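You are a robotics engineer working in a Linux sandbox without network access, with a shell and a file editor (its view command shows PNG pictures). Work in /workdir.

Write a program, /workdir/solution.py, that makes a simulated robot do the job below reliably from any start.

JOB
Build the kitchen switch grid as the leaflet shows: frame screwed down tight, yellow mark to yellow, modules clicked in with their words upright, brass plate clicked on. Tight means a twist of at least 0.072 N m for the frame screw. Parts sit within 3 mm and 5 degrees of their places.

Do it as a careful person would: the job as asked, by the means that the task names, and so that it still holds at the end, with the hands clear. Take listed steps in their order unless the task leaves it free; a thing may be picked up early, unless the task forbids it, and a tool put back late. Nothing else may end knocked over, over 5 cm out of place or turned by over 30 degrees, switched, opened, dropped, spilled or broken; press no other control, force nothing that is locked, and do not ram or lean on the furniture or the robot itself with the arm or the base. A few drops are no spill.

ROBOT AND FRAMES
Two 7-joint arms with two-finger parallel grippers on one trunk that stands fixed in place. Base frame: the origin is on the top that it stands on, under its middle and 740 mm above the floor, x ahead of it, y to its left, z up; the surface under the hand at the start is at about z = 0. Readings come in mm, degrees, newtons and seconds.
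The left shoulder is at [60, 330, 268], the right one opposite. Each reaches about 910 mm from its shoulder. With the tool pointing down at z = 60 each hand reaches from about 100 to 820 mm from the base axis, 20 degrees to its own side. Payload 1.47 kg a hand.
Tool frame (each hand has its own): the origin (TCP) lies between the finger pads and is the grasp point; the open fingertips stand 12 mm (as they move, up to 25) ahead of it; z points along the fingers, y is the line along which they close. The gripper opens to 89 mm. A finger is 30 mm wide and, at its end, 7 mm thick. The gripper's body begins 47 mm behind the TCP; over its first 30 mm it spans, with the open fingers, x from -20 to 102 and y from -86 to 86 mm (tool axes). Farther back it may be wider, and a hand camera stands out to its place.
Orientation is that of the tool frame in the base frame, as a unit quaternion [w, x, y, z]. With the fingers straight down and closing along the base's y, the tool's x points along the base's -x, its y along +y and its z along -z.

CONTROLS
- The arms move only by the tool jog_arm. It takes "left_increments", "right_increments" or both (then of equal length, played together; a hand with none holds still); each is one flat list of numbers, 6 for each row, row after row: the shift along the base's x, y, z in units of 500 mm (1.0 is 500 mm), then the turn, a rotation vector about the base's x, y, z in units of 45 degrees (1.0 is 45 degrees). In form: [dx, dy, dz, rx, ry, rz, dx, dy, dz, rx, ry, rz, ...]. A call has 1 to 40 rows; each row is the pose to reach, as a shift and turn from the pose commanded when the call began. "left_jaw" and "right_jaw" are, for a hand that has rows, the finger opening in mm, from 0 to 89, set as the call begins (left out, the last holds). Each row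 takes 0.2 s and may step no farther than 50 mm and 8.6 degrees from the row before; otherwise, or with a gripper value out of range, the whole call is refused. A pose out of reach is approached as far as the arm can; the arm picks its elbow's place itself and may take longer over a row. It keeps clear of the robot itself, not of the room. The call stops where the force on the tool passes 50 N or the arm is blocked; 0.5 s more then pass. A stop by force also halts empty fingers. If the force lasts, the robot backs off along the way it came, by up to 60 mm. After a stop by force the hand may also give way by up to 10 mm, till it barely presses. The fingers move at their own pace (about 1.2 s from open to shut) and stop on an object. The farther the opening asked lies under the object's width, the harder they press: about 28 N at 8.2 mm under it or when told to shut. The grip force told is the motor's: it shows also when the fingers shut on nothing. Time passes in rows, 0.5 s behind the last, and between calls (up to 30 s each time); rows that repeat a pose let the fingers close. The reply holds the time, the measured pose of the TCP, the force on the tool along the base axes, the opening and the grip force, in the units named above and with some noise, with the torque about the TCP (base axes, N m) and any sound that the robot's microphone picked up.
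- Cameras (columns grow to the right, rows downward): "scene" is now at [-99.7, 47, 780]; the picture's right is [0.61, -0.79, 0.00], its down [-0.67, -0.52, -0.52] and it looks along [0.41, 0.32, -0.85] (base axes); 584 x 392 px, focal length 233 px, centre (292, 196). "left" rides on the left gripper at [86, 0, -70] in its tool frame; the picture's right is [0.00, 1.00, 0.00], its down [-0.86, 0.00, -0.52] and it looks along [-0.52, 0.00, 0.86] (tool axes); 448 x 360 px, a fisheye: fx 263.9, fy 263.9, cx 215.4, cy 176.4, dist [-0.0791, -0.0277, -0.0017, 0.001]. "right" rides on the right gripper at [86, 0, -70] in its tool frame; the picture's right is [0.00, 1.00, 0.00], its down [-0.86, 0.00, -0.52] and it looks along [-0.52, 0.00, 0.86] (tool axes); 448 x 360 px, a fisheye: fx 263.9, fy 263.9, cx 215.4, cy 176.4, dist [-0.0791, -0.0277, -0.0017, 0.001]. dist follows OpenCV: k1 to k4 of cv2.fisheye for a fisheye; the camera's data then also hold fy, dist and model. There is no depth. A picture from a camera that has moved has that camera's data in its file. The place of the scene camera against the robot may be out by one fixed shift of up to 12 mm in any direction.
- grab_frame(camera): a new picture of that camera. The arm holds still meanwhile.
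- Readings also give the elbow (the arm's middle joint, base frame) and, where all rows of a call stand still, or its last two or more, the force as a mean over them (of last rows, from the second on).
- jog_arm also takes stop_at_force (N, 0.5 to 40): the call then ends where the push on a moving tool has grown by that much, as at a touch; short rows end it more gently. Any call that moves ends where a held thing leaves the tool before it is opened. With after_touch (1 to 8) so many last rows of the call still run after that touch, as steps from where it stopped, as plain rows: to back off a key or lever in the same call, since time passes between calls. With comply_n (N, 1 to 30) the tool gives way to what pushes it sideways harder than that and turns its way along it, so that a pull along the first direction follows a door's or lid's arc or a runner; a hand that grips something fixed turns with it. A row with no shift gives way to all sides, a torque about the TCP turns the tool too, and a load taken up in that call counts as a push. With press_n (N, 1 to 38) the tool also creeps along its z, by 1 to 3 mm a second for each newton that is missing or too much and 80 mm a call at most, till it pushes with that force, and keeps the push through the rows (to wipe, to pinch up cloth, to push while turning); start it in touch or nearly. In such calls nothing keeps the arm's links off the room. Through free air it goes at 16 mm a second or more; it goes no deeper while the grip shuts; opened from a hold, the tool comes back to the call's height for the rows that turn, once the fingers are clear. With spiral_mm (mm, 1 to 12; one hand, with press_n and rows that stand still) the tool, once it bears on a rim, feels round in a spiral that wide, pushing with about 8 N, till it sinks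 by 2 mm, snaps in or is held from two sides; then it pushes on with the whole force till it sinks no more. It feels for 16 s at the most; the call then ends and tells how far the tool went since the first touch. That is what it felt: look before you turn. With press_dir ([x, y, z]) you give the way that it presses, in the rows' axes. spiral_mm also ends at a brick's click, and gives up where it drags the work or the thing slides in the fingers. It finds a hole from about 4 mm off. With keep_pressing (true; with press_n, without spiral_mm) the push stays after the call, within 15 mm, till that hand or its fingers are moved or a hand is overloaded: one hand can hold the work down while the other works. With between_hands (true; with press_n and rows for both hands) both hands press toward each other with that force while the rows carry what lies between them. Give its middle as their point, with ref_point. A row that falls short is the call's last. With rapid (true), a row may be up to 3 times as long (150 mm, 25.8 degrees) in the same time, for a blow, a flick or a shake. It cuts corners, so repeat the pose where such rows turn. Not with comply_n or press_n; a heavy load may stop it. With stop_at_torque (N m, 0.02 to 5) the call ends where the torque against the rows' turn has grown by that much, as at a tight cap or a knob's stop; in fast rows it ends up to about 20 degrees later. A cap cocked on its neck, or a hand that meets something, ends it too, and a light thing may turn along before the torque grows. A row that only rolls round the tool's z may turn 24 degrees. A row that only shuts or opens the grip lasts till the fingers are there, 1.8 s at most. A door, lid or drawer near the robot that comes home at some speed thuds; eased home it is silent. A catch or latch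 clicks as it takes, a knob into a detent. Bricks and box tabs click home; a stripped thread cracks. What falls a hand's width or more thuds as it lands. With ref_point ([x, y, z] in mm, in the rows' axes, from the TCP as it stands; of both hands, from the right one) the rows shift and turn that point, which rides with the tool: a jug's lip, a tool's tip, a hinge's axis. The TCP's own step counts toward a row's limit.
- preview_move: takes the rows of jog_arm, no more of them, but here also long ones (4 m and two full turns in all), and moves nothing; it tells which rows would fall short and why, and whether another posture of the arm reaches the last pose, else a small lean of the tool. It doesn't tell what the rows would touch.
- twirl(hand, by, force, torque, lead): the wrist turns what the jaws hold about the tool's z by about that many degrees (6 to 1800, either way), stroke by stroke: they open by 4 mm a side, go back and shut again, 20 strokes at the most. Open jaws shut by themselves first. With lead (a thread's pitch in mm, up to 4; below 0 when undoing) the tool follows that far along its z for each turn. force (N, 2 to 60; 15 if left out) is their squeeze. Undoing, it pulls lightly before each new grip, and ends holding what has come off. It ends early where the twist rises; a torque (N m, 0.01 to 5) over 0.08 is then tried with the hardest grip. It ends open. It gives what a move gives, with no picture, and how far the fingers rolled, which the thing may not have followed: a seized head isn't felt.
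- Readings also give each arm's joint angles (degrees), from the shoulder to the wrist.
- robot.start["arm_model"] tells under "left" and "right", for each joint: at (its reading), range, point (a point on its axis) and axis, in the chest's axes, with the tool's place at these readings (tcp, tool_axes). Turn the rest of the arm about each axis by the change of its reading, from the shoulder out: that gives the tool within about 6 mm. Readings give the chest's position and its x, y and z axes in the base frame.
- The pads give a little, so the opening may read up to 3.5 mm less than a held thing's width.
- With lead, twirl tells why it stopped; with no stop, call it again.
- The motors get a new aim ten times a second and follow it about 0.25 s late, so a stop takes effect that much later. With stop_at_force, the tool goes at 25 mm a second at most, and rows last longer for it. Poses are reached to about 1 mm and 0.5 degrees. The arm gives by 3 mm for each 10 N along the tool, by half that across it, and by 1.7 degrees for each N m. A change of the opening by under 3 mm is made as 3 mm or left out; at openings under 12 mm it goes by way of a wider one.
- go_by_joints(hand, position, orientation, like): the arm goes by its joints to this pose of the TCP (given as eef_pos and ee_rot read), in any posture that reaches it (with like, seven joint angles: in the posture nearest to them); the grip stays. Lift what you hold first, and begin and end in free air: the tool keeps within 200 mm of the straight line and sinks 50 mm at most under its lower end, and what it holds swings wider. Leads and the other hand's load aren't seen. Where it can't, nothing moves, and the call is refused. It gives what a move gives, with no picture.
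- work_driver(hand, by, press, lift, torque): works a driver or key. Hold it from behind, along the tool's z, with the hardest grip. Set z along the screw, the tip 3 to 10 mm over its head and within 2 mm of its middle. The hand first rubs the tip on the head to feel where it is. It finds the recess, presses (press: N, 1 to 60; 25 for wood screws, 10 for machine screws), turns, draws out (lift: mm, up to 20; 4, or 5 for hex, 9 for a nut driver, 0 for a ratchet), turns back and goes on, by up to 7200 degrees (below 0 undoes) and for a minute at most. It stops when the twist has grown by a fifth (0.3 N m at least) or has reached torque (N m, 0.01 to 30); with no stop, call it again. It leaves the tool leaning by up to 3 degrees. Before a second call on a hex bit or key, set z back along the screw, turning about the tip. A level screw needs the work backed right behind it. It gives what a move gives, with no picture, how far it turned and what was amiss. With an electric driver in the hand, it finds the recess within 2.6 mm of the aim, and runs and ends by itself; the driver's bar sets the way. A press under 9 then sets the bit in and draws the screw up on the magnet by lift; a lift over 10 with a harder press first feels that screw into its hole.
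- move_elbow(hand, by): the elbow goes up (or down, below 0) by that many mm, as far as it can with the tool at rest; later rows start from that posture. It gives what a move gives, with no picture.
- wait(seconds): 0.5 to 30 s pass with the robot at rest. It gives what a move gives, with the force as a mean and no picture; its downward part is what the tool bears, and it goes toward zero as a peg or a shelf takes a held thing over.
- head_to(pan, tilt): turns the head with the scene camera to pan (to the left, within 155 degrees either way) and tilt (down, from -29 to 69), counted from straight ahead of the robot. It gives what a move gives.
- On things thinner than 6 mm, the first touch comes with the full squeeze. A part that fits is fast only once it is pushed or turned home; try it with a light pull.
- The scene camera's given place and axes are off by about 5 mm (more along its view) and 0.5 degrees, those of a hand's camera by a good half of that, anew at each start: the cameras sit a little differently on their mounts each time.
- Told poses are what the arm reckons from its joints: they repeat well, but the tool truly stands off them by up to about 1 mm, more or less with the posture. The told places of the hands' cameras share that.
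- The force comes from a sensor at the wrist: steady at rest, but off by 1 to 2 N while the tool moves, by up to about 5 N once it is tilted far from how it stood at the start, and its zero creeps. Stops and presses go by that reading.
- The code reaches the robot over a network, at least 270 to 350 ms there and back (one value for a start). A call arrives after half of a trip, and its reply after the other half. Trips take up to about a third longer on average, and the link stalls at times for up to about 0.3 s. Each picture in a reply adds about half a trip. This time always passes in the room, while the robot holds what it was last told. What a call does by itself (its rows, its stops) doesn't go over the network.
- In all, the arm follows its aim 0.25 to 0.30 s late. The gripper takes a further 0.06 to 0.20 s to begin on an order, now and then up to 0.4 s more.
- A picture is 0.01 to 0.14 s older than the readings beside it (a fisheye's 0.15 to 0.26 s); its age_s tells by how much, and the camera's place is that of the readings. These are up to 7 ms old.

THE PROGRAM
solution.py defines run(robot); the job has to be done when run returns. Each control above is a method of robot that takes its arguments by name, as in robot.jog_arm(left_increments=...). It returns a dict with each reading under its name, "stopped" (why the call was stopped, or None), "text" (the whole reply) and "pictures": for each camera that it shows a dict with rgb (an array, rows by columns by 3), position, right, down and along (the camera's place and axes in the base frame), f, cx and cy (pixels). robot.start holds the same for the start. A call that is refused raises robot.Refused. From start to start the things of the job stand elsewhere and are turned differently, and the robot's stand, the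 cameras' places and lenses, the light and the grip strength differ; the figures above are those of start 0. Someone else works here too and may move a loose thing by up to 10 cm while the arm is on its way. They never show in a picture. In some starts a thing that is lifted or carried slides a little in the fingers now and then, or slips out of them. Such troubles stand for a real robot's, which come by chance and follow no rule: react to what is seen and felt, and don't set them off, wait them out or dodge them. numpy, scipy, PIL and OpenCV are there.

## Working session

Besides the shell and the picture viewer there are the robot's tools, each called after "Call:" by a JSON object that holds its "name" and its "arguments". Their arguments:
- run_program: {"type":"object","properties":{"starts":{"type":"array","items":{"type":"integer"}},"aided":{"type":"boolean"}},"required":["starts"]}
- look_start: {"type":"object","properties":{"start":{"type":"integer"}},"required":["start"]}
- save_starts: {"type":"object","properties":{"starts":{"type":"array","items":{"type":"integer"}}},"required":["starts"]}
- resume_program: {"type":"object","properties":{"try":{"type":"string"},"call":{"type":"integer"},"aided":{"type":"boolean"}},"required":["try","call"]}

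Start 0 reads:
t: 0.0
left_eef_pos: [443.4, 462.3, 268.8]
left_ee_rot: [0.0, 0.001, 1.0, 0.0]
left_force: [0.0, 0.0, 0.0]
left_ft_torque: [0.0, 0.0, 0.0]
left_grip_width: 88.8
left_gripper_force: 0.1
left_joint angles: [-58.0, -16.9, 34.9, 124.3, 10.2, 70.0, 152.1]
left_elbow: [61.9, 277.0, 561.1]
right_eef_pos: [463.2, 11.9, 340.3]
right_ee_rot: [0.001, 0.001, 1.0, 0.0]
right_force: [0.0, 0.0, 0.0]
right_ft_torque: [0.0, 0.0, 0.0]
right_grip_width: 88.8
right_gripper_force: 0.1
right_joint angles: [30.6, 10.4, 11.1, 86.0, -2.0, 83.8, -138.2]
right_elbow: [144.1, -268.9, 547.0]
chest position: [0.0, -0.2, 267.9]
chest axes: [[1.0, -0.0002, 0.0], [0.0002, 1.0, 0.0], [0.0, 0.0, 1.0]]
head pan, tilt: [37.9, 58.5]
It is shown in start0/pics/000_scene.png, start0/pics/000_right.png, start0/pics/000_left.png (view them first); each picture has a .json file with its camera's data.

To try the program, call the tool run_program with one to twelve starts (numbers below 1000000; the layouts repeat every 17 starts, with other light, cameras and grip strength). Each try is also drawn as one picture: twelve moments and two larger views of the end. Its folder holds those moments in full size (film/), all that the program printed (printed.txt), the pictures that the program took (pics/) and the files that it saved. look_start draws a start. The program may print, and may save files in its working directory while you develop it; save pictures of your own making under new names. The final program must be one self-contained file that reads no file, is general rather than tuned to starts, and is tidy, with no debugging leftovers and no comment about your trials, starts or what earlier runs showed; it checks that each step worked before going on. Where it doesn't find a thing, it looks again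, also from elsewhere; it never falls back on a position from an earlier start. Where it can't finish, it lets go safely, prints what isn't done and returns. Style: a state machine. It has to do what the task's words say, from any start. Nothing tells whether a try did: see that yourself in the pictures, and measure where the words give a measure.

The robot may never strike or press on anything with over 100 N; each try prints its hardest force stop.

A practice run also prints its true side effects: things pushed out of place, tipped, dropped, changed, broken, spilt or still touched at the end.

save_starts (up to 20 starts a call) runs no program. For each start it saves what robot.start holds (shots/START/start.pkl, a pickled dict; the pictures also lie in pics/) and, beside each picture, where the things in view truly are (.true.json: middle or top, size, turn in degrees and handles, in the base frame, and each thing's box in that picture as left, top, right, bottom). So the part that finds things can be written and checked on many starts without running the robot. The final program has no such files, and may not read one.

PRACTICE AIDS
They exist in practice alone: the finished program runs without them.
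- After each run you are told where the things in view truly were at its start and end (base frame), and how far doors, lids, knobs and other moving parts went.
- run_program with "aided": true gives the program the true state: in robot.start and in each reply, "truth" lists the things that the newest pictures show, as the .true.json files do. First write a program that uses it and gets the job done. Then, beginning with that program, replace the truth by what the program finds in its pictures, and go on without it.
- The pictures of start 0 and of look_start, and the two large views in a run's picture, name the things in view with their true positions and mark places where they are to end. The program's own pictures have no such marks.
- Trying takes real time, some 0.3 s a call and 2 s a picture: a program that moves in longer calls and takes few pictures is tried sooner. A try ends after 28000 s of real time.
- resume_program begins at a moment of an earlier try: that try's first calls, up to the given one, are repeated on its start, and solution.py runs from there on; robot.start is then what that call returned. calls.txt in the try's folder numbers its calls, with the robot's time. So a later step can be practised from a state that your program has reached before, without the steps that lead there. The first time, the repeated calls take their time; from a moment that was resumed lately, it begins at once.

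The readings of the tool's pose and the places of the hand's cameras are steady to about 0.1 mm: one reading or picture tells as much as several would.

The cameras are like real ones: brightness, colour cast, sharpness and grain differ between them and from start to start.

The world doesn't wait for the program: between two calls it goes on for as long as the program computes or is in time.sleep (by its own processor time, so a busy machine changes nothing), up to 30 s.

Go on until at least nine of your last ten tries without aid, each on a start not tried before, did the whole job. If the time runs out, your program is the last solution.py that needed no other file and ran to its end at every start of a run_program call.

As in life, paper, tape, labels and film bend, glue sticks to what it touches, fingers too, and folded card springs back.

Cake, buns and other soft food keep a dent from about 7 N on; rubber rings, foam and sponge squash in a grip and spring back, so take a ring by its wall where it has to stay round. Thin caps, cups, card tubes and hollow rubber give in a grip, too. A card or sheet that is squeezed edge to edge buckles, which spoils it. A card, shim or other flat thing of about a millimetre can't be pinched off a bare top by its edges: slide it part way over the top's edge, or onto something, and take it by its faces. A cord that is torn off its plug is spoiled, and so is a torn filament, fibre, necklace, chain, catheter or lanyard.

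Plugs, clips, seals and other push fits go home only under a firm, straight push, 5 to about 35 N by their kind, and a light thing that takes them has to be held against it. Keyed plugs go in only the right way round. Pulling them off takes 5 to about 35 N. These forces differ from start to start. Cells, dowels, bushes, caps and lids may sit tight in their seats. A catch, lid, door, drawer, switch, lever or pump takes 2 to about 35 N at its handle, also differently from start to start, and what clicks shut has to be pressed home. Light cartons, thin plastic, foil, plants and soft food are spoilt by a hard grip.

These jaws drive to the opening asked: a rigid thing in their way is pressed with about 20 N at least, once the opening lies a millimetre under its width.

```bash
cd /workdir; ls -laR . | head -50; cat start0/pics/*.json; nproc; python3 -V; free -g
```

```text
.:
total 16
drwxr-xr-x  4 agent agent 4096 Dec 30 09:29 .
drwxr-xr-x 22 root  root  4096 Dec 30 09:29 ..
drwxr-xr-x  2 agent agent 4096 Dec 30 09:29 pics
drwxr-xr-x  3 agent agent 4096 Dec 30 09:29 start0

./pics:
total 8
drwxr-xr-x 2 agent agent 4096 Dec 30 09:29 .
drwxr-xr-x 4 agent agent 4096 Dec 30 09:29 ..

./start0:
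total 12
drwxr-xr-x 3 agent agent 4096 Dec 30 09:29 .
drwxr-xr-x 4 agent agent 4096 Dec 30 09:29 ..
drwxr-xr-x 2 agent agent 4096 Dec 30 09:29 pics

./start0/pics:
total 848
drwxr-xr-x 2 agent agent   4096 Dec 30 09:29 .
drwxr-xr-x 3 agent agent   4096 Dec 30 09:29 ..
-rw-r--r-- 1 agent agent    265 Jan  1  1970 000_left.json
-rw-r--r-- 1 agent agent 266867 Jan  1  1970 000_left.png
-rw-r--r-- 1 agent agent    269 Jan  1  1970 000_right.json
-rw-r--r-- 1 agent agent 265322 Jan  1  1970 000_right.png
-rw-r--r-- 1 agent agent    194 Jan  1  1970 000_scene.json
-rw-r--r-- 1 agent agent 309956 Jan  1  1970 000_scene.png
{"position": [356.6, 461.9, 338.6], "right": [0.0008, 1.0, 0.0005], "down": [0.8557, -0.001, 0.5175], "along": [0.5175, 0.0, -0.8557], "f": 263.9, "cx": 215.4, "cy": 176.4, "fy": 263.9, "dist": [-0.0791, -0.0277, -0.0017, 0.001], "model": "fisheye", "age_s": 0.179}{"position": [378.4, 13.3, 411.3], "right": [0.0014, 1.0, 0.0007], "down": [0.8549, -0.0016, 0.5188], "along": [0.5188, -0.0002, -0.8549], "f": 263.9, "cx": 215.4, "cy": 176.4, "fy": 263.9, "dist": [-0.0791, -0.0277, -0.0017, 0.001], "model": "fisheye", "age_s": 0.231}{"position": [-99.7, 47.0, 780.0], "right": [0.6146, -0.7889, 0.0], "down": [-0.6728, -0.5242, -0.5221], "along": [0.4118, 0.3209, -0.8529], "f": 233.2, "cx": 292.0, "cy": 196.0, "age_s": 0.051}2
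Python 3.13.15
               total        used        free      shared  buff/cache   available
Mem:               3           0           3           0           0           3
Swap:              0           0           0
```

View /workdir/start0/pics/000_scene.png

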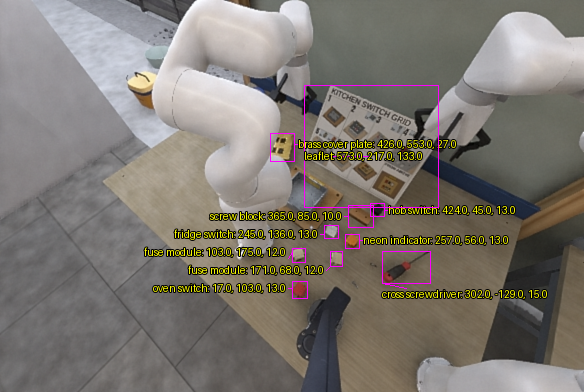

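View /workdir/start0/pics/000_right.png

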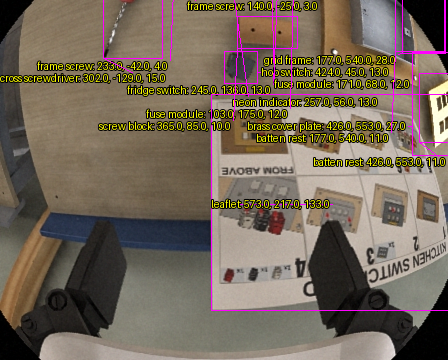

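View /workdir/start0/pics/000_left.png

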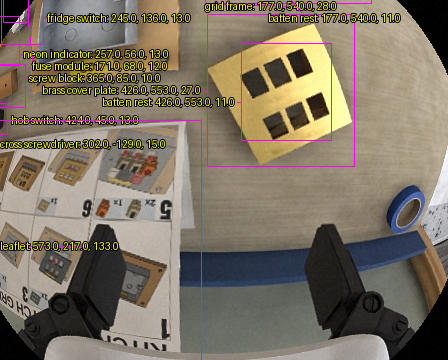

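Call:
{"name": "save_starts", "arguments": {"starts": [0,1,2,3,4,5,6,7,8,9,10,11,12,13,14,15,16]}}

```text
shots/0: start.pkl, pics/000_scene.true.json, pics/000_right.true.json, pics/000_left.true.json
shots/1: start.pkl, pics/000_scene.true.json, pics/000_right.true.json, pics/000_left.true.json
shots/2: start.pkl, pics/000_scene.true.json, pics/000_right.true.json, pics/000_left.true.json
shots/3: start.pkl, pics/000_scene.true.json, pics/000_right.true.json, pics/000_left.true.json
shots/4: start.pkl, pics/000_scene.true.json, pics/000_right.true.json, pics/000_left.true.json
shots/5: start.pkl, pics/000_scene.true.json, pics/000_right.true.json, pics/000_left.true.json
shots/6: start.pkl, pics/000_scene.true.json, pics/000_right.true.json, pics/000_left.true.json
shots/7: start.pkl, pics/000_scene.true.json, pics/000_right.true.json, pics/000_left.true.json
shots/8: start.pkl, pics/000_scene.true.json, pics/000_right.true.json, pics/000_left.true.json
shots/9: start.pkl, pics/000_scene.true.json, pics/000_right.true.json, pics/000_left.true.json
shots/10: start.pkl, pics/000_scene.true.json, pics/000_right.true.json, pics/000_left.true.json
shots/11: start.pkl, pics/000_scene.true.json, pics/000_right.true.json, pics/000_left.true.json
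shots/12: start.pkl, pics/000_scene.true.json, pics/000_right.true.json, pics/000_left.true.json
shots/13: start.pkl, pics/000_scene.true.json, pics/000_right.true.json, pics/000_left.true.json
shots/14: start.pkl, pics/000_scene.true.json, pics/000_right.true.json, pics/000_left.true.json
shots/15: start.pkl, pics/000_scene.true.json, pics/000_right.true.json, pics/000_left.true.json
shots/16: start.pkl, pics/000_scene.true.json, pics/000_right.true.json, pics/000_left.true.json
```

Call:
{"name": "look_start", "arguments": {"start": 1}}

```text
t: 0.0
left_eef_pos: [424.8, 182.6, 296.9]
left_ee_rot: [-0.001, 0.001, 1.0, 0.001]
left_force: [0.0, 0.0, 0.0]
left_ft_torque: [0.0, 0.0, 0.0]
left_grip_width: 88.8
left_gripper_force: 0.0
left_joint angles: [39.1, -17.1, -14.9, 122.5, -4.5, 74.3, -154.0]
left_elbow: [38.9, 364.0, 563.0]
right_eef_pos: [361.3, -151.3, 350.5]
right_ee_rot: [-0.003, 0.0, 1.0, 0.0]
right_force: [0.0, 0.0, 0.0]
right_ft_torque: [0.0, 0.0, 0.0]
right_grip_width: 88.8
right_gripper_force: 0.1
right_joint angles: [58.6, -26.6, -21.4, 120.2, -9.2, 85.2, -139.9]
right_elbow: [31.1, -415.2, 552.1]
chest position: [-0.0, -0.1, 268.0]
chest axes: [[1.0, -0.0002, 0.0], [0.0002, 1.0, 0.0], [0.0, 0.0, 1.0]]
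head pan, tilt: [10.5, 62.4]
pictures: runs/002_start1/pics/000_scene.png, runs/002_start1/pics/000_right.png, runs/002_start1/pics/000_left.png
```

View /workdir/runs/002_start1/pics/000_scene.png

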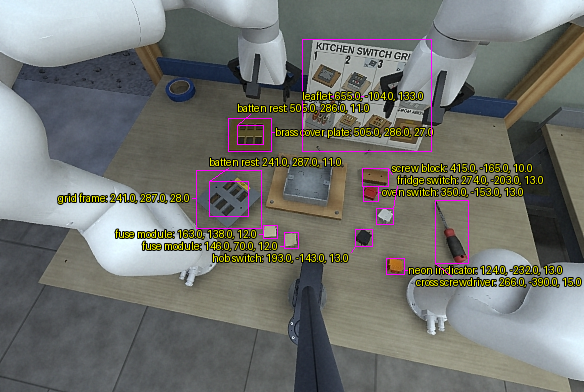

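```bash
cd /workdir; ls shots/0 shots/0/pics; cat shots/0/pics/000_scene.true.json; echo; cat shots/0/pics/000_right.true.json; echo; python3 -c "
import pickle
d=pickle.load(open('shots/0/start.pkl','rb'))
for k,v in d.items():
    if k=='pictures':
        for c,p in v.items(): print(c,{a:(b if a!='rgb' else b.shape) for a,b in p.items()})
    else: print(k,repr(v))
"
```

```text
shots/0:
pics
start.pkl

shots/0/pics:
000_left.json
000_left.png
000_left.true.json
000_right.json
000_right.png
000_right.true.json
000_scene.json
000_scene.png
000_scene.true.json
{"time_s": 0.0, "things": [{"name": "grid frame", "centre": [177.0, 540.0, 28.0], "size": [146.0, 146.0, 12.0], "yaw": -102.0, "tilt": 0, "foot_top_z": [22.0, 34.0]}, {"name": "frame screw", "centre": [140.0, -25.0, 3.0], "size": [9.0, 9.0, 24.0], "yaw": -170.0, "tilt": 83, "foot_top_z": [-4.0, 10.0]}, {"name": "frame screw", "centre": [233.0, -42.0, 4.0], "size": [9.0, 9.0, 24.0], "yaw": -75.0, "tilt": 83, "foot_top_z": [-3.0, 10.0]}, {"name": "oven switch", "centre": [17.0, 103.0, 13.0], "size": [26.0, 42.0, 38.0], "yaw": 91.0, "tilt": 83, "foot_top_z": [-3.0, 28.0], "box": [292, 281, 307, 298]}, {"name": "hob switch", "centre": [424.0, 45.0, 13.0], "size": [26.0, 42.0, 38.0], "yaw": 67.0, "tilt": 83, "foot_top_z": [-3.0, 28.0], "box": [370, 203, 384, 216]}, {"name": "fridge switch", "centre": [245.0, 136.0, 13.0], "size": [26.0, 42.0, 38.0], "yaw": -172.0, "tilt": 83, "foot_top_z": [-3.0, 28.0], "box": [324, 225, 338, 238]}, {"name": "neon indicator", "centre": [257.0, 56.0, 13.0], "size": [26.0, 42.0, 38.0], "yaw": 88.0, "tilt": 83, "foot_top_z": [-3.0, 28.0], "box": [345, 234, 359, 248]}, {"name": "fuse module", "centre": [171.0, 68.0, 12.0], "size": [26.0, 42.0, 36.0], "yaw": -62.0, "tilt": 83, "foot_top_z":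 [-3.0, 28.0], "box": [330, 251, 342, 266]}, {"name": "fuse module", "centre": [103.0, 175.0, 12.0], "size": [26.0, 42.0, 36.0], "yaw": 57.0, "tilt": 83, "foot_top_z": [-3.0, 28.0], "box": [292, 248, 305, 262]}, {"name": "brass cover plate", "centre": [426.0, 553.0, 27.0], "size": [146.0, 146.0, 9.0], "yaw": -61.0, "tilt": 0, "foot_top_z": [22.0, 31.0], "box": [270, 133, 294, 161]}, {"name": "batten rest", "centre": [426.0, 553.0, 11.0], "size": [114.0, 110.0, 22.0], "yaw": -61.0, "tilt": 0, "foot_top_z": [0.0, 22.0]}, {"name": "leaflet", "centre": [573.0, 217.0, 133.0], "size": [420.0, 193.0, 265.0], "yaw": -89.0, "tilt": 0, "foot_top_z": [0.0, 265.0], "box": [304, 85, 438, 207]}, {"name": "screw block", "centre": [365.0, 85.0, 10.0], "size": [80.0, 44.0, 20.0], "yaw": -90.0, "tilt": 0, "foot_top_z": [0.0, 20.0], "box": [348, 205, 373, 227]}, {"name": "batten rest", "centre": [177.0, 540.0, 11.0], "size": [114.0, 110.0, 22.0], "yaw": -102.0, "tilt": 0, "foot_top_z": [0.0, 22.0]}, {"name": "cross screwdriver", "centre": [302.0, -129.0, 15.0], "size": [204.0, 34.0, 31.0], "yaw": -23.0, "tilt": 0, "foot_top_z": [0.0, 31.0], "handles": [[251.0, -107.0, 15.0]], "box": [382, 251, 430, 283]}]}
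{"time_s": 0.0, "things": [{"name": "grid frame", "centre": [177.0, 540.0, 28.0], "size": [146.0, 146.0, 12.0], "yaw": -102.0, "tilt": 0, "foot_top_z": [22.0, 34.0], "box": [402, -6, 445, 53]}, {"name": "frame screw", "centre": [140.0, -25.0, 3.0], "size": [9.0, 9.0, 24.0], "yaw": -170.0, "tilt": 83, "foot_top_z": [-4.0, 10.0], "box": [187, -71, 203, -67]}, {"name": "frame screw", "centre": [233.0, -42.0, 4.0], "size": [9.0, 9.0, 24.0], "yaw": -75.0, "tilt": 83, "foot_top_z": [-3.0, 10.0], "box": [174, -42, 190, -34]}, {"name": "oven switch", "centre": [17.0, 103.0, 13.0], "size": [26.0, 42.0, 38.0], "yaw": 91.0, "tilt": 83, "foot_top_z": [-3.0, 28.0]}, {"name": "hob switch", "centre": [424.0, 45.0, 13.0], "size": [26.0, 42.0, 38.0], "yaw": 67.0, "tilt": 83, "foot_top_z": [-3.0, 28.0], "box": [224, 51, 257, 83]}, {"name": "fridge switch", "centre": [245.0, 136.0, 13.0], "size": [26.0, 42.0, 38.0], "yaw": -172.0, "tilt": 83, "foot_top_z": [-3.0, 28.0], "box": [277, -41, 316, -12]}, {"name": "neon indicator", "centre": [257.0, 56.0, 13.0], "size": [26.0, 42.0, 38.0], "yaw": 88.0, "tilt": 83, "foot_top_z": [-3.0, 28.0], "box": [232, -41, 264, -15]}, {"name": "fuse module", "centre": [171.0, 68.0, 12.0], "size": [26.0, 42.0, 36.0], "yaw": -62.0, "tilt": 83, "foot_top_z": [-3.0, 28.0], "box": [235, -71, 270, -50]}, {"name": "fuse module", "centre": [103.0, 175.0, 12.0], "size": [26.0, 42.0, 36.0], "yaw": 57.0, "tilt": 83, "foot_top_z": [-3.0, 28.0], "box": [294, -68, 321, -56]}, {"name": "brass cover plate", "centre": [426.0, 553.0, 27.0], "size": [146.0, 146.0, 9.0], "yaw": -61.0, "tilt": 0, "foot_top_z": [22.0, 31.0], "box": [412, 52, 464, 155]}, {"name": "batten rest", "centre": [426.0, 553.0, 11.0], "size": [114.0, 110.0, 22.0], "yaw": -61.0, "tilt": 0, "foot_top_z": [0.0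, 22.0], "box": [419, 73, 457, 142]}, {"name": "leaflet", "centre": [573.0, 217.0, 133.0], "size": [420.0, 193.0, 265.0], "yaw": -89.0, "tilt": 0, "foot_top_z": [0.0, 265.0], "box": [211, 94, 454, 310]}, {"name": "screw block", "centre": [365.0, 85.0, 10.0], "size": [80.0, 44.0, 20.0], "yaw": -90.0, "tilt": 0, "foot_top_z": [0.0, 20.0], "box": [237, 16, 297, 48]}, {"name": "batten rest", "centre": [177.0, 540.0, 11.0], "size": [114.0, 110.0, 22.0], "yaw": -102.0, "tilt": 0, "foot_top_z": [0.0, 22.0], "box": [395, -14, 444, 51]}, {"name": "cross screwdriver", "centre": [302.0, -129.0, 15.0], "size": [204.0, 34.0, 31.0], "yaw": -23.0, "tilt": 0, "foot_top_z": [0.0, 31.0], "handles": [[251.0, -107.0, 15.0]], "box": [103, -49, 162, 58]}]}
stopped None
text 't: 0.0\nleft_eef_pos: [443.4, 462.3, 268.8]\nleft_ee_rot: [0.0, 0.001, 1.0, 0.0]\nleft_force: [0.0, 0.0, 0.0]\nleft_ft_torque: [0.0, 0.0, 0.0]\nleft_grip_width: 88.8\nleft_gripper_force: 0.1\nleft_joint angles: [-58.0, -16.9, 34.9, 124.3, 10.2, 70.0, 152.1]\nleft_elbow: [61.9, 277.0, 561.1]\nright_eef_pos: [463.2, 11.9, 340.3]\nright_ee_rot: [0.001, 0.001, 1.0, 0.0]\nright_force: [0.0, 0.0, 0.0]\nright_ft_torque: [0.0, 0.0, 0.0]\nright_grip_width: 88.8\nright_gripper_force: 0.1\nright_joint angles: [30.6, 10.4, 11.1, 86.0, -2.0, 83.8, -138.2]\nright_elbow: [144.1, -268.9, 547.0]\nchest position: [0.0, -0.2, 267.9]\nchest axes: [[1.0, -0.0002, 0.0], [0.0002, 1.0, 0.0], [0.0, 0.0, 1.0]]\nhead pan, tilt: [37.9, 58.5]'
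t 0.0
left_eef_pos [443.4, 462.3, 268.8]
left_ee_rot [0.0, 0.001, 1.0, 0.0]
left_force [0.0, 0.0, 0.0]
left_ft_torque [0.0, 0.0, 0.0]
left_grip_width 88.8
left_gripper_force 0.1
left_joint angles [-58.0, -16.9, 34.9, 124.3, 10.2, 70.0, 152.1]
left_elbow [61.9, 277.0, 561.1]
right_eef_pos [463.2, 11.9, 340.3]
right_ee_rot [0.001, 0.001, 1.0, 0.0]
right_force [0.0, 0.0, 0.0]
right_ft_torque [0.0, 0.0, 0.0]
right_grip_width 88.8
right_gripper_force 0.1
right_joint angles [30.6, 10.4, 11.1, 86.0, -2.0, 83.8, -138.2]
right_elbow [144.1, -268.9, 547.0]
chest position [0.0, -0.2, 267.9]
chest axes [[1.0, -0.0002, 0.0], [0.0002, 1.0, 0.0], [0.0, 0.0, 1.0]]
head pan, tilt [37.9, 58.5]
scene {'position': array([-99.7,  47. , 780. ]), 'right': array([ 0.6146, -0.7889,  0.    ]), 'down': array([-0.6728, -0.5242, -0.5221]), 'along': array([ 0.4118,  0.3209, -0.8529]), 'f': 233.2, 'cx': 292.0, 'cy': 196.0, 'age_s': 0.051, 'rgb': (392, 584, 3)}
right {'position': array([378.4,  13.3, 411.3]), 'right': array([1.4e-03, 1.0e+00, 7.0e-04]), 'down': array([ 0.8549, -0.0016,  0.5188]), 'along': array([ 5.188e-01, -2.000e-04, -8.549e-01]), 'f': 263.9, 'cx': 215.4, 'cy': 176.4, 'fy': 263.9, 'dist': array([-0.0791, -0.0277, -0.0017,  0.001 ]), 'model': 'fisheye', 'age_s': 0.231, 'rgb': (360, 448, 3)}
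left {'position': array([356.6, 461.9, 338.6]), 'right': array([8.e-04, 1.e+00, 5.e-04]), 'down': array([ 0.8557, -0.001 ,  0.5175]), 'along': array([ 0.5175,  0.    , -0.8557]), 'f': 263.9, 'cx': 215.4, 'cy': 176.4, 'fy': 263.9, 'dist': array([-0.0791, -0.0277, -0.0017,  0.001 ]), 'model': 'fisheye', 'age_s': 0.179, 'rgb': (360, 448, 3)}
arm_model {'left': {'at': [-58.04, -16.93, 34.9, 124.27, 10.2, 70.04, 152.1], 'range': [[-175.0, 175.0], [-116.0, 118.0], [-175.0, 175.0], [-3.0, 181.0], [-175.0, 175.0], [-95.0, 178.0], [-175.0, 175.0]], 'point': [[60.0, 330.0, 0.0], [60.0, 330.0, 0.0], [14.8, 257.6, 280.3], [62.1, 276.7, 292.9], [376.2, 427.0, 247.6], [376.2, 427.0, 247.6], [443.4, 462.5, 150.6]], 'axis': [[0.0, 0.0, -1.0], [-0.8484, 0.5293, 0.0], [0.1541, 0.247, -0.9567], [-0.4061, 0.8985, 0.1666], [-0.8311, -0.4389, 0.3414], [-0.4669, 0.8843, 0.0002], [0.0001, -0.0002, 1.0]], 'slides': [False, False, False, False, False, False, False], 'tcp': [443.4, 462.5, 0.8], 'tool_axes': [[-1.0, 0.0012, 0.0001], [0.0012, 1.0, 0.0002], [-0.0001, 0.0002, -1.0]]}, 'right': {'at': [30.6, 10.39, 11.08, 85.98, -2.03, 83.76, -138.17], 'range': [[-175.0, 175.0], [-116.0, 118.0], [-175.0, 175.0], [-3.0, 181.0], [-175.0, 175.0], [-95.0, 178.0], [-175.0, 175.0]], 'point': [[60.0, -330.0, 0.0], [60.0, -330.0, 0.0], [105.5, -303.1, 288.2], [143.9, -268.6, 278.9], [406.1, -38.5, 319.1], [406.1, -38.5, 319.1], [463.0, 12.1, 222.2]], 'axis': [[0.0, 0.0, 1.0], [-0.509, 0.8608, 0.0], [0.1552, 0.0918, 0.9836], [-0.6623, 0.7485, 0.0347], [0.7421, 0.6616, -0.1075], [-0.6655, 0.7464, -0.0006], [0.0013, 0.0004, -1.0]], 'slides': [False, False, False, False, False, False, False], 'tcp': [463.2, 12.2, 72.4], 'tool_axes': [[-1.0, 0.0019, -0.0013], [0.0019, 1.0, 0.0004], [0.0013, 0.0004, -1.0]]}}
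```

```bash
cd /workdir; mkdir -p dev; cat > dev/sheet.py <<'E'
import sys
from PIL import Image, ImageDraw
def sheet(files,out,cols=3,scale=1,labels=None):
    ims=[Image.open(f).convert('RGB') if isinstance(f,str) else f for f in files]
    w=max(i.width for i in ims);h=max(i.height for i in ims)
    w=int(w*scale);h=int(h*scale)
    rows=(len(ims)+cols-1)//cols
    S=Image.new('RGB',(w*cols,h*rows))
    for k,i in enumerate(ims):
        i=i.resize((int(i.width*scale),int(i.height*scale)),Image.LANCZOS)
        if labels: ImageDraw.Draw(i).text((3,3),str(labels[k]),fill=(255,255,0))
        S.paste(i,((k%cols)*w,(k//cols)*h))
    S.save(out)
if __name__=='__main__':
    out=sys.argv[1];cols=int(sys.argv[2]);sc=float(sys.argv[3]);sheet(sys.argv[4:],out,cols,sc,[f[-28:] for f in sys.argv[4:]])
E
python3 dev/sheet.py dev/a.png 3 1 shots/{0,1,2,3,4,5,6,7,8}/pics/000_scene.png
python3 dev/sheet.py dev/b.png 3 1 shots/{9,10,11,12,13,14,15,16}/pics/000_scene.png
python3 - <<'E'
import json,pickle
for s in range(17):
    T={}
    d=pickle.load(open(f'shots/{s}/start.pkl','rb'))
    print('---',s,d['left_eef_pos'],d['right_eef_pos'],d['head pan, tilt'],d['pictures']['scene']['position'],d['pictures']['scene']['f'],d['pictures']['left']['f'],d['chest position'])
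    for c in ['scene','left','right']:
        for t in json.load(open(f'shots/{s}/pics/000_{c}.true.json'))['things']:
            T[(t['name'],tuple(t['centre']))]=t
    print('; '.join(f"{k[0][:9]} {int(k[1][0])},{int(k[1][1])},{int(k[1][2])} y{int(T[k]['yaw'])} t{T[k]['tilt']}" for k in sorted(T) if 'batten' not in k[0]))
E
```

```text
--- 0 [443.4, 462.3, 268.8] [463.2, 11.9, 340.3] [37.9, 58.5] [-99.7  47.  780. ] 233.2 263.9 [0.0, -0.2, 267.9]
brass cov 426,553,27 y-61 t0; cross scr 302,-129,15 y-23 t0; frame scr 140,-25,3 y-170 t83; frame scr 233,-42,4 y-75 t83; fridge sw 245,136,13 y-172 t83; fuse modu 103,175,12 y57 t83; fuse modu 171,68,12 y-62 t83; grid fram 177,540,28 y-102 t0; hob switc 424,45,13 y67 t83; leaflet 573,217,133 y-89 t0; neon indi 257,56,13 y88 t83; oven swit 17,103,13 y91 t83; screw blo 365,85,10 y-90 t0
--- 1 [424.8, 182.6, 296.9] [361.3, -151.3, 350.5] [10.5, 62.4] [-90.1  13.1 775.1] 262.0 263.9 [-0.0, -0.1, 268.0]
brass cov 505,286,27 y-80 t0; cross scr 266,-390,15 y17 t0; frame scr 501,34,3 y-77 t83; frame scr 517,-137,3 y74 t83; fridge sw 274,-203,13 y59 t83; fuse modu 146,70,12 y107 t83; fuse modu 163,138,12 y-167 t83; grid fram 241,287,28 y-120 t0; hob switc 193,-143,13 y61 t83; leaflet 655,-104,133 y-91 t0; neon indi 124,-232,13 y-4 t83; oven swit 350,-153,13 y166 t83; screw blo 415,-165,10 y-90 t0
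--- 2 [360.1, 154.2, 337.2] [364.7, -142.5, 314.2] [-6.4, 61.6] [-88.2  -8.1 776.1] 228.3 263.9 [-0.1, 0.0, 268.1]
brass cov 527,239,27 y-80 t0; cross scr 345,-422,15 y-35 t0; frame scr 303,-154,3 y179 t83; frame scr 389,153,3 y-94 t83; fridge sw 346,-225,13 y94 t83; fuse modu 198,-93,12 y7 t83; fuse modu 479,-83,12 y-50 t83; grid fram 300,282,28 y-114 t0; hob switc 498,-16,13 y71 t83; leaflet 647,-139,133 y-92 t0; neon indi 218,-300,13 y-73 t83; oven swit 213,-13,13 y-20 t83; screw blo 415,-215,10 y-90 t0
--- 3 [317.1, 44.7, 369.2] [399.6, -379.6, 321.0] [-4.2, 61.1] [-87.3  -5.4 776.7] 294.3 263.9 [0.0, -0.0, 268.1]
brass cov 542,188,27 y-73 t0; cross scr 209,-463,15 y-30 t0; frame scr 352,-349,3 y-22 t83; fridge sw 256,-220,13 y-121 t83; fuse modu 189,-230,12 y169 t83; fuse modu 476,44,12 y19 t83; grid fram 295,185,28 y-117 t0; hob switc 140,-140,13 y-61 t83; leaflet 661,-199,133 y-89 t0; neon indi 434,-395,13 y-4 t83; oven swit 119,-220,13 y-55 t83; screw blo 415,-265,10 y-90 t0
--- 4 [462.4, 19.0, 284.5] [350.2, -301.7, 363.9] [-8.3, 64.0] [-92.   -9.9 773.1] 225.3 263.9 [0.0, -0.0, 268.1]
brass cov 489,228,27 y-79 t0; cross scr 383,-470,15 y-29 t0; frame scr 217,-218,3 y123 t83; frame scr 478,-253,3 y-82 t83; fridge sw 321,-303,13 y70 t83; fuse modu 213,-21,12 y137 t83; fuse modu 344,-232,12 y89 t83; grid fram 189,181,28 y-119 t0; hob switc 211,-295,13 y102 t83; leaflet 625,-170,133 y-92 t0; neon indi 480,-137,13 y-56 t83; oven swit 205,-380,13 y-44 t83; screw blo 415,-265,10 y-90 t0
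--- 5 [366.8, 137.9, 340.3] [353.5, -168.0, 367.4] [14.5, 62.7] [-91.7  17.7 774.6] 262.6 263.9 [0.1, 0.1, 268.1]
brass cov 460,328,27 y-87 t0; cross scr 370,-345,15 y-13 t0; frame scr 349,-263,3 y-51 t83; fridge sw 279,-246,13 y176 t83; fuse modu 170,-18,12 y-80 t83; fuse modu 497,-173,12 y-17 t83; grid fram 253,316,28 y-113 t0; hob switc 132,109,13 y146 t83; leaflet 648,-137,133 y-88 t0; neon indi 103,-35,13 y-170 t83; oven swit 493,-20,13 y-158 t83; screw blo 415,-165,10 y-90 t0
--- 6 [436.6, 153.9, 278.7] [429.6, -257.4, 308.3] [1.1, 61.8] [-88.2   1.4 775.7] 232.1 263.9 [-0.2, 0.2, 268.2]
brass cov 475,320,27 y-68 t0; cross scr 335,-373,15 y9 t0; frame scr 130,-243,3 y84 t83; frame scr 270,-315,3 y-144 t83; fridge sw 168,41,13 y27 t83; fuse modu 397,-246,12 y163 t83; fuse modu 491,29,12 y-157 t83; grid fram 227,267,28 y-115 t0; hob switc 156,-148,13 y134 t83; leaflet 638,-50,133 y-90 t0; neon indi 337,-149,13 y-94 t83; oven swit 222,-82,13 y-85 t83; screw blo 415,-165,10 y-90 t0
--- 7 [557.1, 13.8, 262.3] [341.0, -371.0, 353.7] [-14.8, 63.7] [-93.2 -17.6 773.4] 244.2 263.9 [0.1, -0.1, 268.0]
brass cov 481,226,27 y-118 t0; cross scr 429,-447,15 y-30 t0; frame scr 162,-33,3 y-165 t83; frame scr 492,-103,3 y-78 t83; fridge sw 121,-123,13 y-2 t83; fuse modu 234,-328,12 y-19 t83; fuse modu 485,-189,12 y-158 t83; grid fram 226,159,28 y-66 t0; hob switc 334,-221,13 y-50 t83; leaflet 628,-141,133 y-90 t0; neon indi 180,-452,13 y-150 t83; oven swit 486,-268,13 y-26 t83; screw blo 415,-265,10 y-90 t0
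--- 8 [358.1, 158.2, 324.7] [437.4, -259.6, 329.6] [-0.3, 55.1] [-7.920e+01 -4.000e-01  7.847e+02] 291.6 263.9 [0.0, 0.1, 268.0]
brass cov 820,-203,27 y179 t0; cross scr 127,1,15 y-108 t0; frame scr 305,-46,3 y89 t83; frame scr 322,63,3 y-89 t83; fridge sw 406,136,13 y97 t83; fuse modu 506,130,12 y-163 t83; fuse modu 603,87,12 y-15 t83; grid fram 768,67,28 y-159 t0; hob switc 389,-184,13 y-93 t83; leaflet 458,-350,133 y-176 t0; neon indi 231,-147,13 y-141 t83; oven swit 282,177,13 y171 t83; screw blo 335,-115,10 y180 t0
--- 9 [373.9, 115.2, 364.9] [455.0, -302.1, 280.2] [10.6, 64.3] [-92.9  12.6 772.8] 248.6 263.9 [0.0, -0.0, 267.9]
brass cov 542,247,27 y-90 t0; cross scr 354,-363,15 y-6 t0; frame scr 67,-46,3 y122 t83; frame scr 358,-257,3 y-179 t83; fridge sw 68,-208,13 y-66 t83; fuse modu 208,141,12 y-72 t83; fuse modu 308,-194,12 y-109 t83; grid fram 273,315,28 y-72 t0; hob switc 146,17,13 y177 t83; leaflet 581,-66,133 y-87 t0; neon indi 233,-206,13 y-165 t83; oven swit 193,-315,13 y101 t83; screw blo 415,-165,10 y-90 t0
--- 10 [316.6, -48.2, 369.1] [357.0, -532.1, 326.2] [-17.5, 64.0] [-94.4 -20.7 773.1] 228.6 263.9 [0.1, 0.1, 267.9]
brass cov 515,85,27 y-101 t0; cross scr 276,-584,15 y-5 t0; frame scr 135,-175,3 y-14 t83; frame scr 333,-461,3 y114 t83; fridge sw 227,-334,13 y-85 t83; fuse modu 185,-258,12 y123 t83; fuse modu 185,-110,12 y38 t83; grid fram 164,72,28 y-103 t0; hob switc 350,-318,13 y104 t83; neon indi 295,-406,13 y-105 t83; oven swit 478,-404,13 y161 t83; screw blo 415,-365,10 y-90 t0
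--- 11 [385.3, 68.9, 316.8] [376.7, -269.1, 359.6] [18.0, 63.0] [-93.2  21.7 774.3] 246.2 263.9 [-0.0, 0.1, 268.0]
brass cov 555,276,27 y-100 t0; cross scr 372,-377,15 y-23 t0; frame scr 312,-180,3 y-112 t83; fridge sw 116,-199,13 y-166 t83; fuse modu 241,-228,12 y-131 t83; fuse modu 475,-58,12 y116 t83; grid fram 296,322,28 y-121 t0; hob switc 146,-69,13 y67 t83; leaflet 660,-59,133 y-91 t0; neon indi 258,-111,13 y-10 t83; oven swit 495,-152,13 y-174 t83; screw blo 415,-165,10 y-90 t0
--- 12 [363.6, 144.7, 321.7] [443.4, -210.4, 353.7] [-15.9, 63.7] [-93.5 -19.  773.5] 218.0 263.9 [-0.1, 0.2, 268.1]
brass cov 491,187,27 y-75 t0; cross scr 364,-433,15 y-16 t0; fridge sw 141,-67,13 y71 t83; fuse modu 196,-435,12 y-12 t83; fuse modu 486,3,12 y-4 t83; grid fram 252,213,28 y-110 t0; hob switc 215,-17,13 y54 t83; leaflet 642,-143,133 y-91 t0; neon indi 231,-211,13 y65 t83; oven swit 397,-199,13 y-54 t83; screw blo 415,-265,10 y-90 t0
--- 13 [318.9, 31.5, 369.2] [380.8, -415.2, 359.3] [-4.7, 62.8] [-89.7  -5.7 774.5] 296.8 263.9 [0.1, 0.1, 267.9]
brass cov 536,106,27 y-91 t0; cross scr 313,-475,15 y7 t0; frame scr 180,-137,3 y-117 t83; fridge sw 248,-303,13 y124 t83; fuse modu 68,-175,12 y-79 t83; fuse modu 308,-195,12 y107 t83; grid fram 255,188,28 y-58 t0; hob switc 481,-132,13 y-132 t83; leaflet 660,-199,133 y-92 t0; neon indi 321,-318,13 y-8 t83; oven swit 502,-292,13 y-147 t83; screw blo 415,-265,10 y-90 t0
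--- 14 [409.3, 216.0, 263.0] [377.2, -102.9, 337.4] [19.2, 62.8] [-93.5  23.3 774.5] 287.2 263.9 [-0.1, 0.1, 267.7]
brass cov 460,401,27 y-101 t0; cross scr 391,-297,15 y-9 t0; frame scr 219,-90,3 y-25 t83; frame scr 503,152,3 y54 t83; fridge sw 161,68,13 y-25 t83; fuse modu 178,-19,12 y-80 t83; fuse modu 179,176,12 y40 t83; grid fram 250,354,28 y-98 t0; hob switc 306,-152,13 y-20 t83; leaflet 650,77,133 y-86 t0; neon indi 263,-24,13 y94 t83; oven swit 132,-189,13 y-151 t83; screw blo 415,-65,10 y-90 t0
--- 15 [337.3, 356.1, 366.2] [503.3, 12.9, 269.0] [25.5, 62.0] [-95.3  30.8 775.6] 266.6 263.9 [-0.0, -0.0, 268.0]
brass cov 473,491,27 y-73 t0; cross scr 347,-169,15 y-1 t0; frame scr 255,-124,4 y164 t83; frame scr 331,-29,3 y-77 t83; fridge sw 121,-1,13 y112 t83; fuse modu 262,57,12 y101 t83; fuse modu 431,109,13 y81 t87; grid fram 221,478,28 y-70 t0; hob switc 180,92,13 y-23 t83; leaflet 643,137,133 y-91 t0; neon indi 483,-71,13 y51 t83; oven swit 499,118,13 y82 t83; screw blo 415,35,10 y-90 t0
--- 16 [454.8, -86.0, 264.1] [344.0, -462.0, 369.2] [-5.1, 62.3] [-89.   -6.3 775.3] 264.7 263.9 [0.2, -0.0, 268.0]
brass cov 503,188,27 y-99 t0; cross scr 237,-454,15 y1 t0; frame scr 217,-159,3 y-145 t83; frame scr 464,-392,3 y2 t83; fridge sw 146,-137,13 y-40 t83; fuse modu 201,-325,12 y75 t83; fuse modu 342,-288,12 y47 t83; grid fram 190,140,28 y-59 t0; hob switc 347,-209,13 y5 t83; leaflet 647,-172,133 y-89 t0; neon indi 271,-369,13 y-97 t83; oven swit 498,-164,13 y4 t83; screw blo 415,-265,10 y-90 t0
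```

View /workdir/dev/a.png

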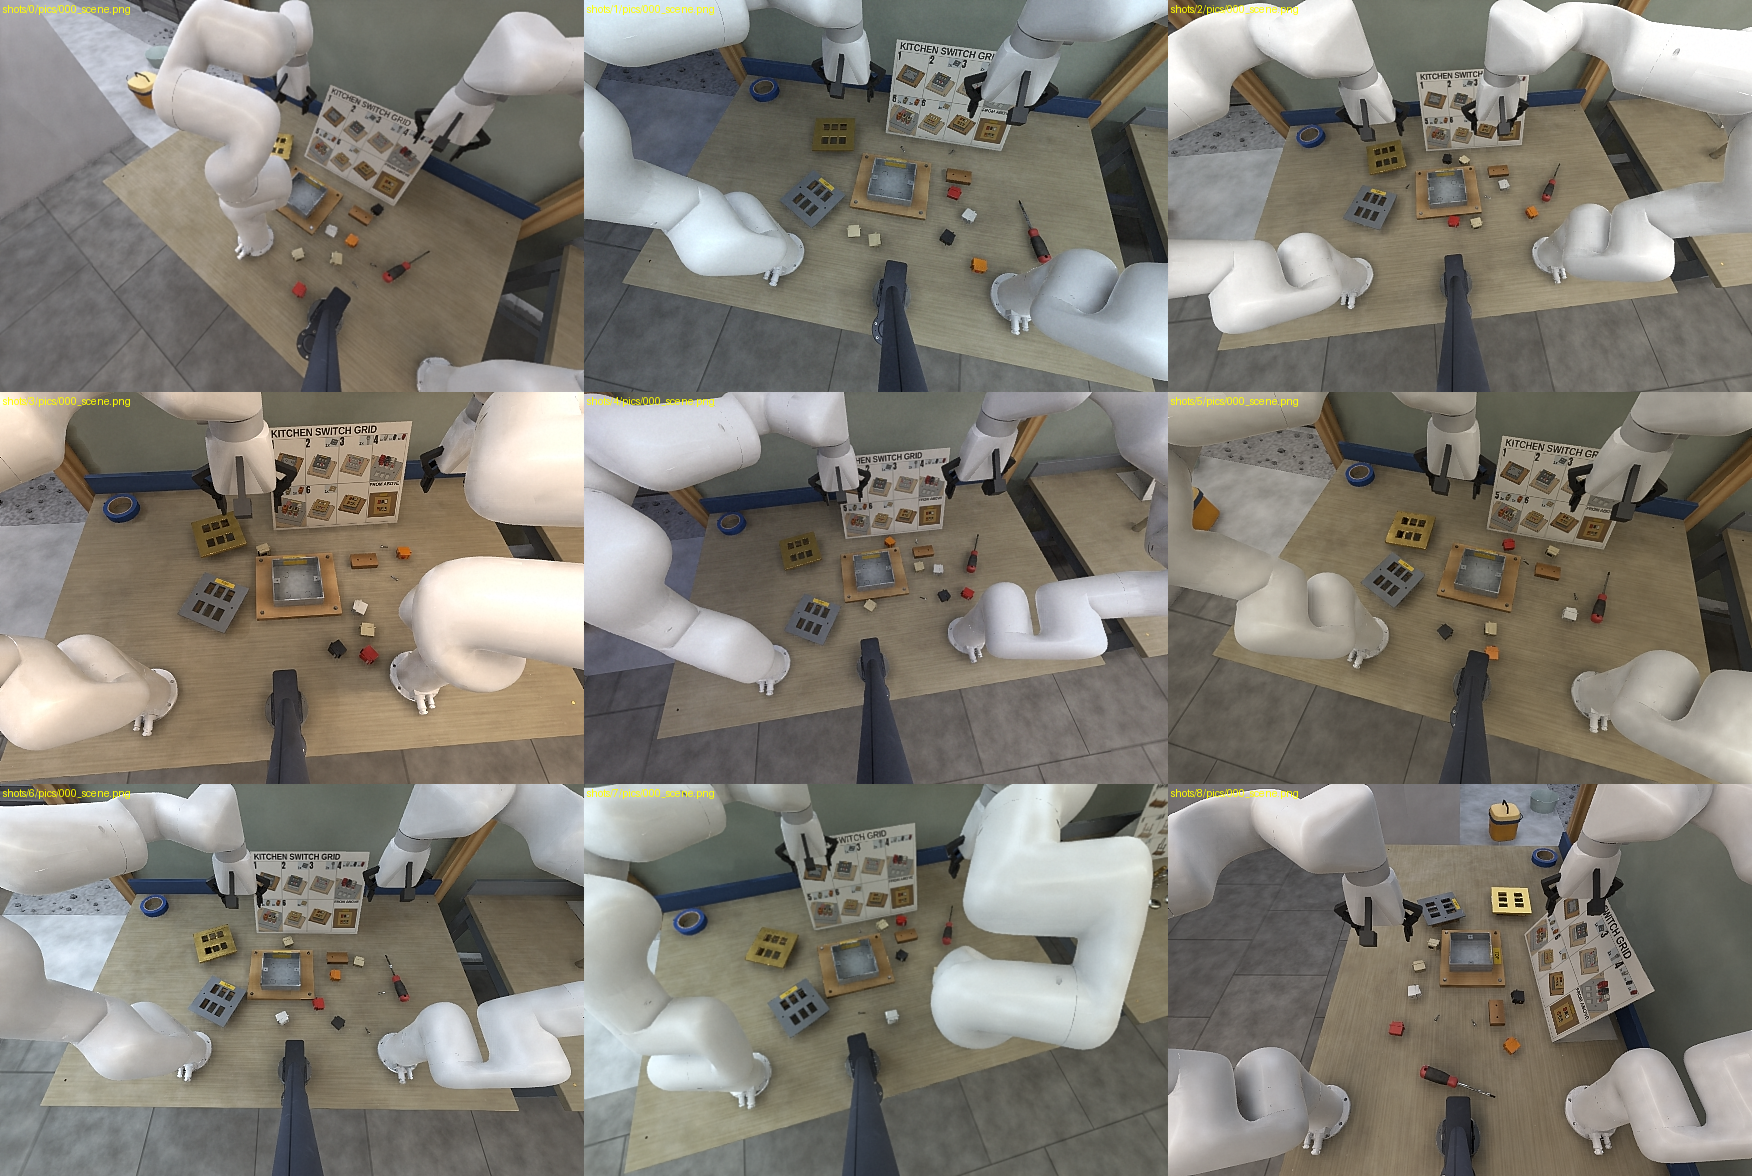

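View /workdir/dev/b.png

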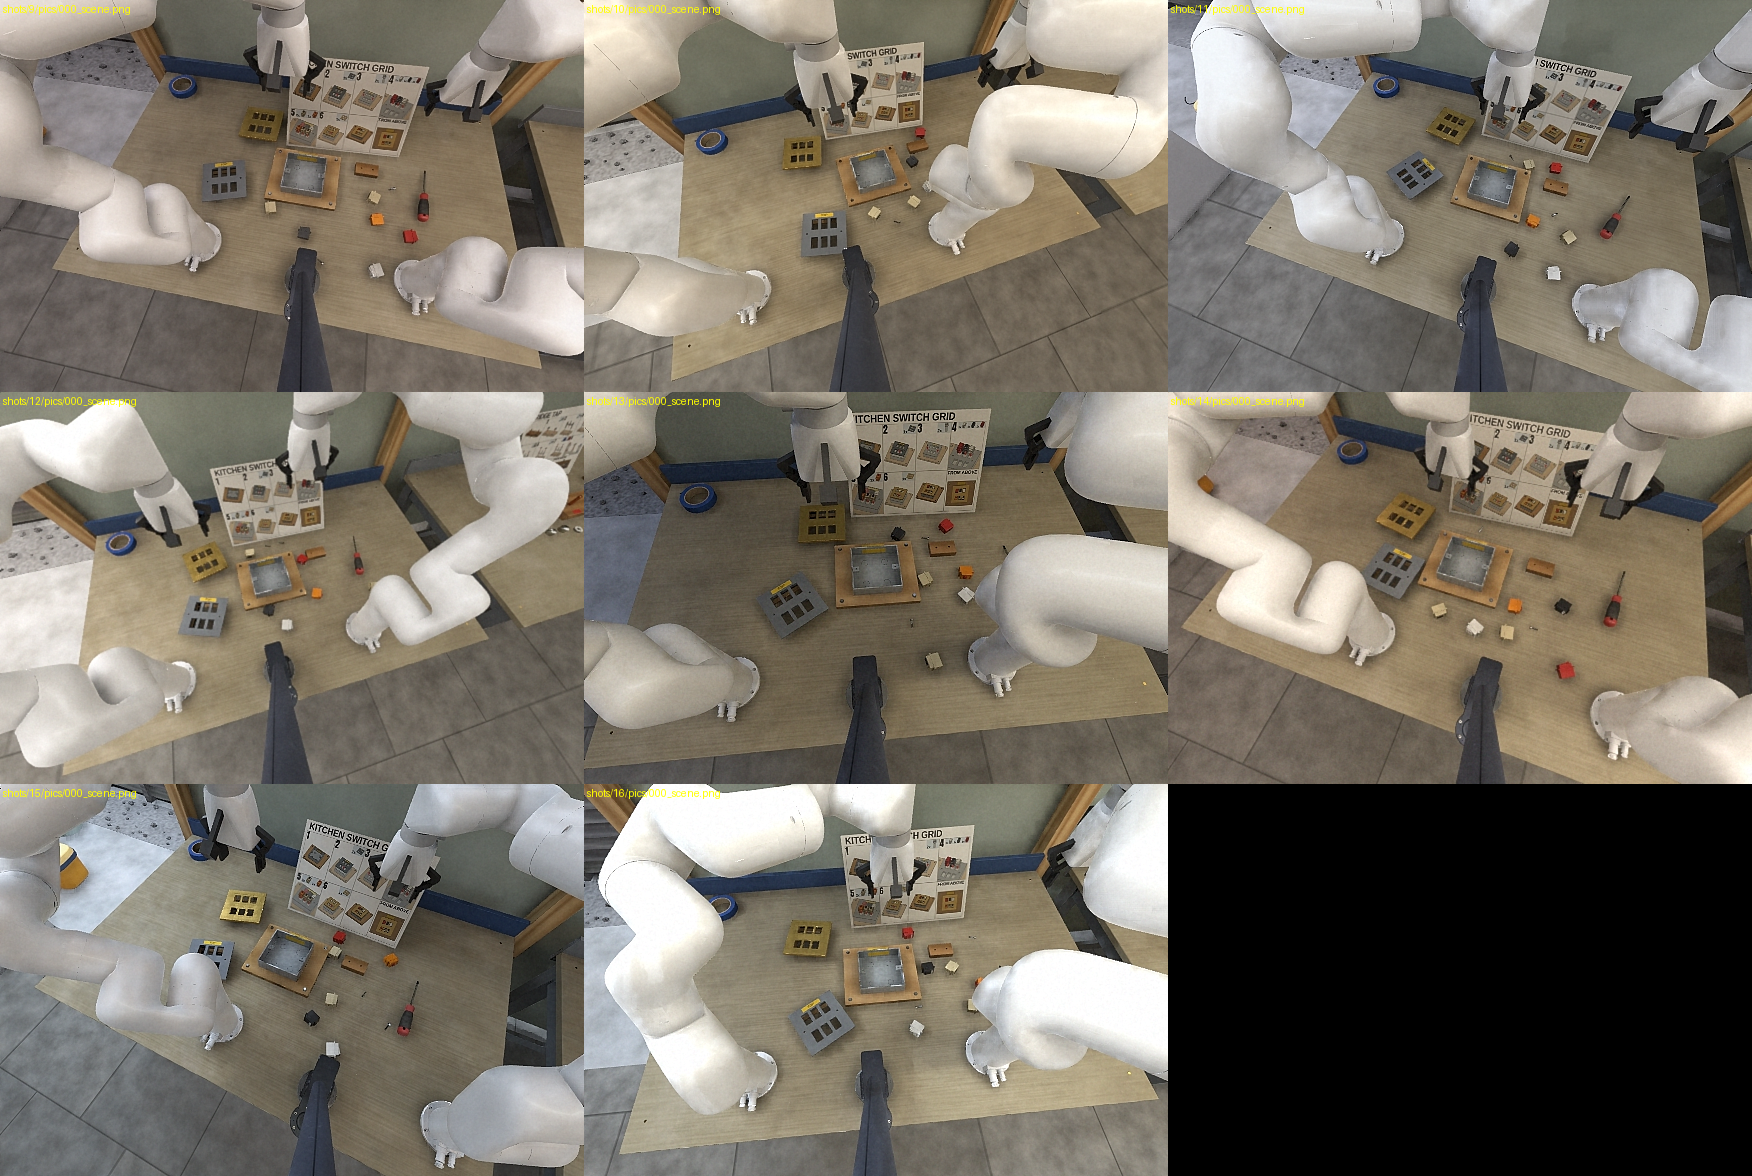

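```bash
cd /workdir; cat > dev/base.py <<'E'
import numpy as np, cv2, math, json
from scipy.spatial.transform import Rotation as Rot
def q2R(q): return Rot.from_quat([q[1],q[2],q[3],q[0]]).as_matrix()
def R2q(R):
    x,y,z,w=Rot.from_matrix(R).as_quat(); return [float(w),float(x),float(y),float(z)]
def rot(ax,deg): 
    ax=np.array(ax,float); return Rot.from_rotvec(ax/np.linalg.norm(ax)*np.radians(deg)).as_matrix()
X,Y,Z=np.eye(3)
DOWN=np.diag([-1.,1,-1])
def down(yaw=0,pitch=0): return rot(Z,yaw)@rot(Y,-pitch)@DOWN
CAMP=np.array([86,0,-70.]); CAMA=np.array([-.5175,0,.8557])
class B:
    def __init__(s,robot):
        s.r=robot; s.last=robot.start; s.n=0
        s.cmd={h:(np.array(robot.start[h+'_eef_pos']),q2R(robot.start[h+'_ee_rot'])) for h in('left','right')}
    def pose(s,h): return np.array(s.last[h+'_eef_pos']),q2R(s.last[h+'_ee_rot'])
    def call(s,name,**k):
        s.last=getattr(s.r,name)(**k); s.n+=1; return s.last
    def sync(s,h): s.cmd[h]=s.pose(h)
    def move(s,h,p=None,R=None,jaw=None,step=40,astep=8,hold=0,show=False,**k):
        p0,R0=s.cmd[h]
        p=p0 if p is None else np.array(p,float); R=R0 if R is None else R
        d=p-p0; rv=np.degrees(Rot.from_matrix(R@R0.T).as_rotvec())
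        n=max(1,int(np.ceil(max(np.linalg.norm(d)/step,np.linalg.norm(rv)/astep))))
        fr=[(i+1)/n for i in range(n)]+[1]*hold
        rows=[float(v) for f in fr for v in list(d*f/500)+list(rv*f/45)]
        a={h+'_increments':rows}
        if jaw is not None: a[h+'_jaw']=jaw
        r=s.call('jog_arm',**a,**k)
        pm,Rm=s.pose(h)
        s.cmd[h]=(p,R)
        err=np.linalg.norm(pm-p)
        if r['stopped'] or err>3 or 'press_n' in k: s.sync(h)
        print(s.n,'move',h,np.round(p,1),'->',pm,'ang',round(np.degrees(Rot.from_matrix(Rm@R.T).magnitude()),2),'F',r[h+'_force'],'w',r[h+'_grip_width'],r['stopped'],list(r['pictures']), r[h+'_joint angles'])
        if show: print(r['text'])
        return r
    def look(s,h,target,dist,yaw=0,pitch=0,**k):
        R=down(yaw,pitch); c=np.array(target)-R@CAMA*dist
        s.move(h,c-R@CAMP,R,**k)
        return s.grab(h)
    def grab(s,c):
        return s.call('grab_frame',camera=c)
E
cat > dev/e1.py <<'E'
def run(robot):
    b=B(robot)
    print(json.dumps(robot.start.get('truth')))
    b.move('left',[300,350,330],show=True)
    r=b.grab('scene'); print(r['text'], r.keys()); print(r.get('truth'))
    for y in (40,-55,-150,-245):
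        b.look('right',[680,y,190],190,0,25)
    for y in (-245,-150,-55,40):
        b.look('right',[610,y,80],190,0,15)
    b.look('right',[335,10,50],260,0,-25)
    b.look('right',[335,10,50],220,0,0)
    b.look('right',[350,-153,13],160,0,0)
    b.look('right',[350,-153,13],160,76,0)
    b.look('right',[415,-165,13],160,0,0)
    b.move('right',[360,-300,300],down())
    b.look('left',[241,287,30],220,0,-25)
    b.look('left',[241,287,30],200,0,20)
    b.look('left',[505,286,30],220,0,-25)
    b.look('left',[505,286,30],200,0,20)
E
cat dev/base.py dev/e1.py > solution.py
```

```text
(no output)
```

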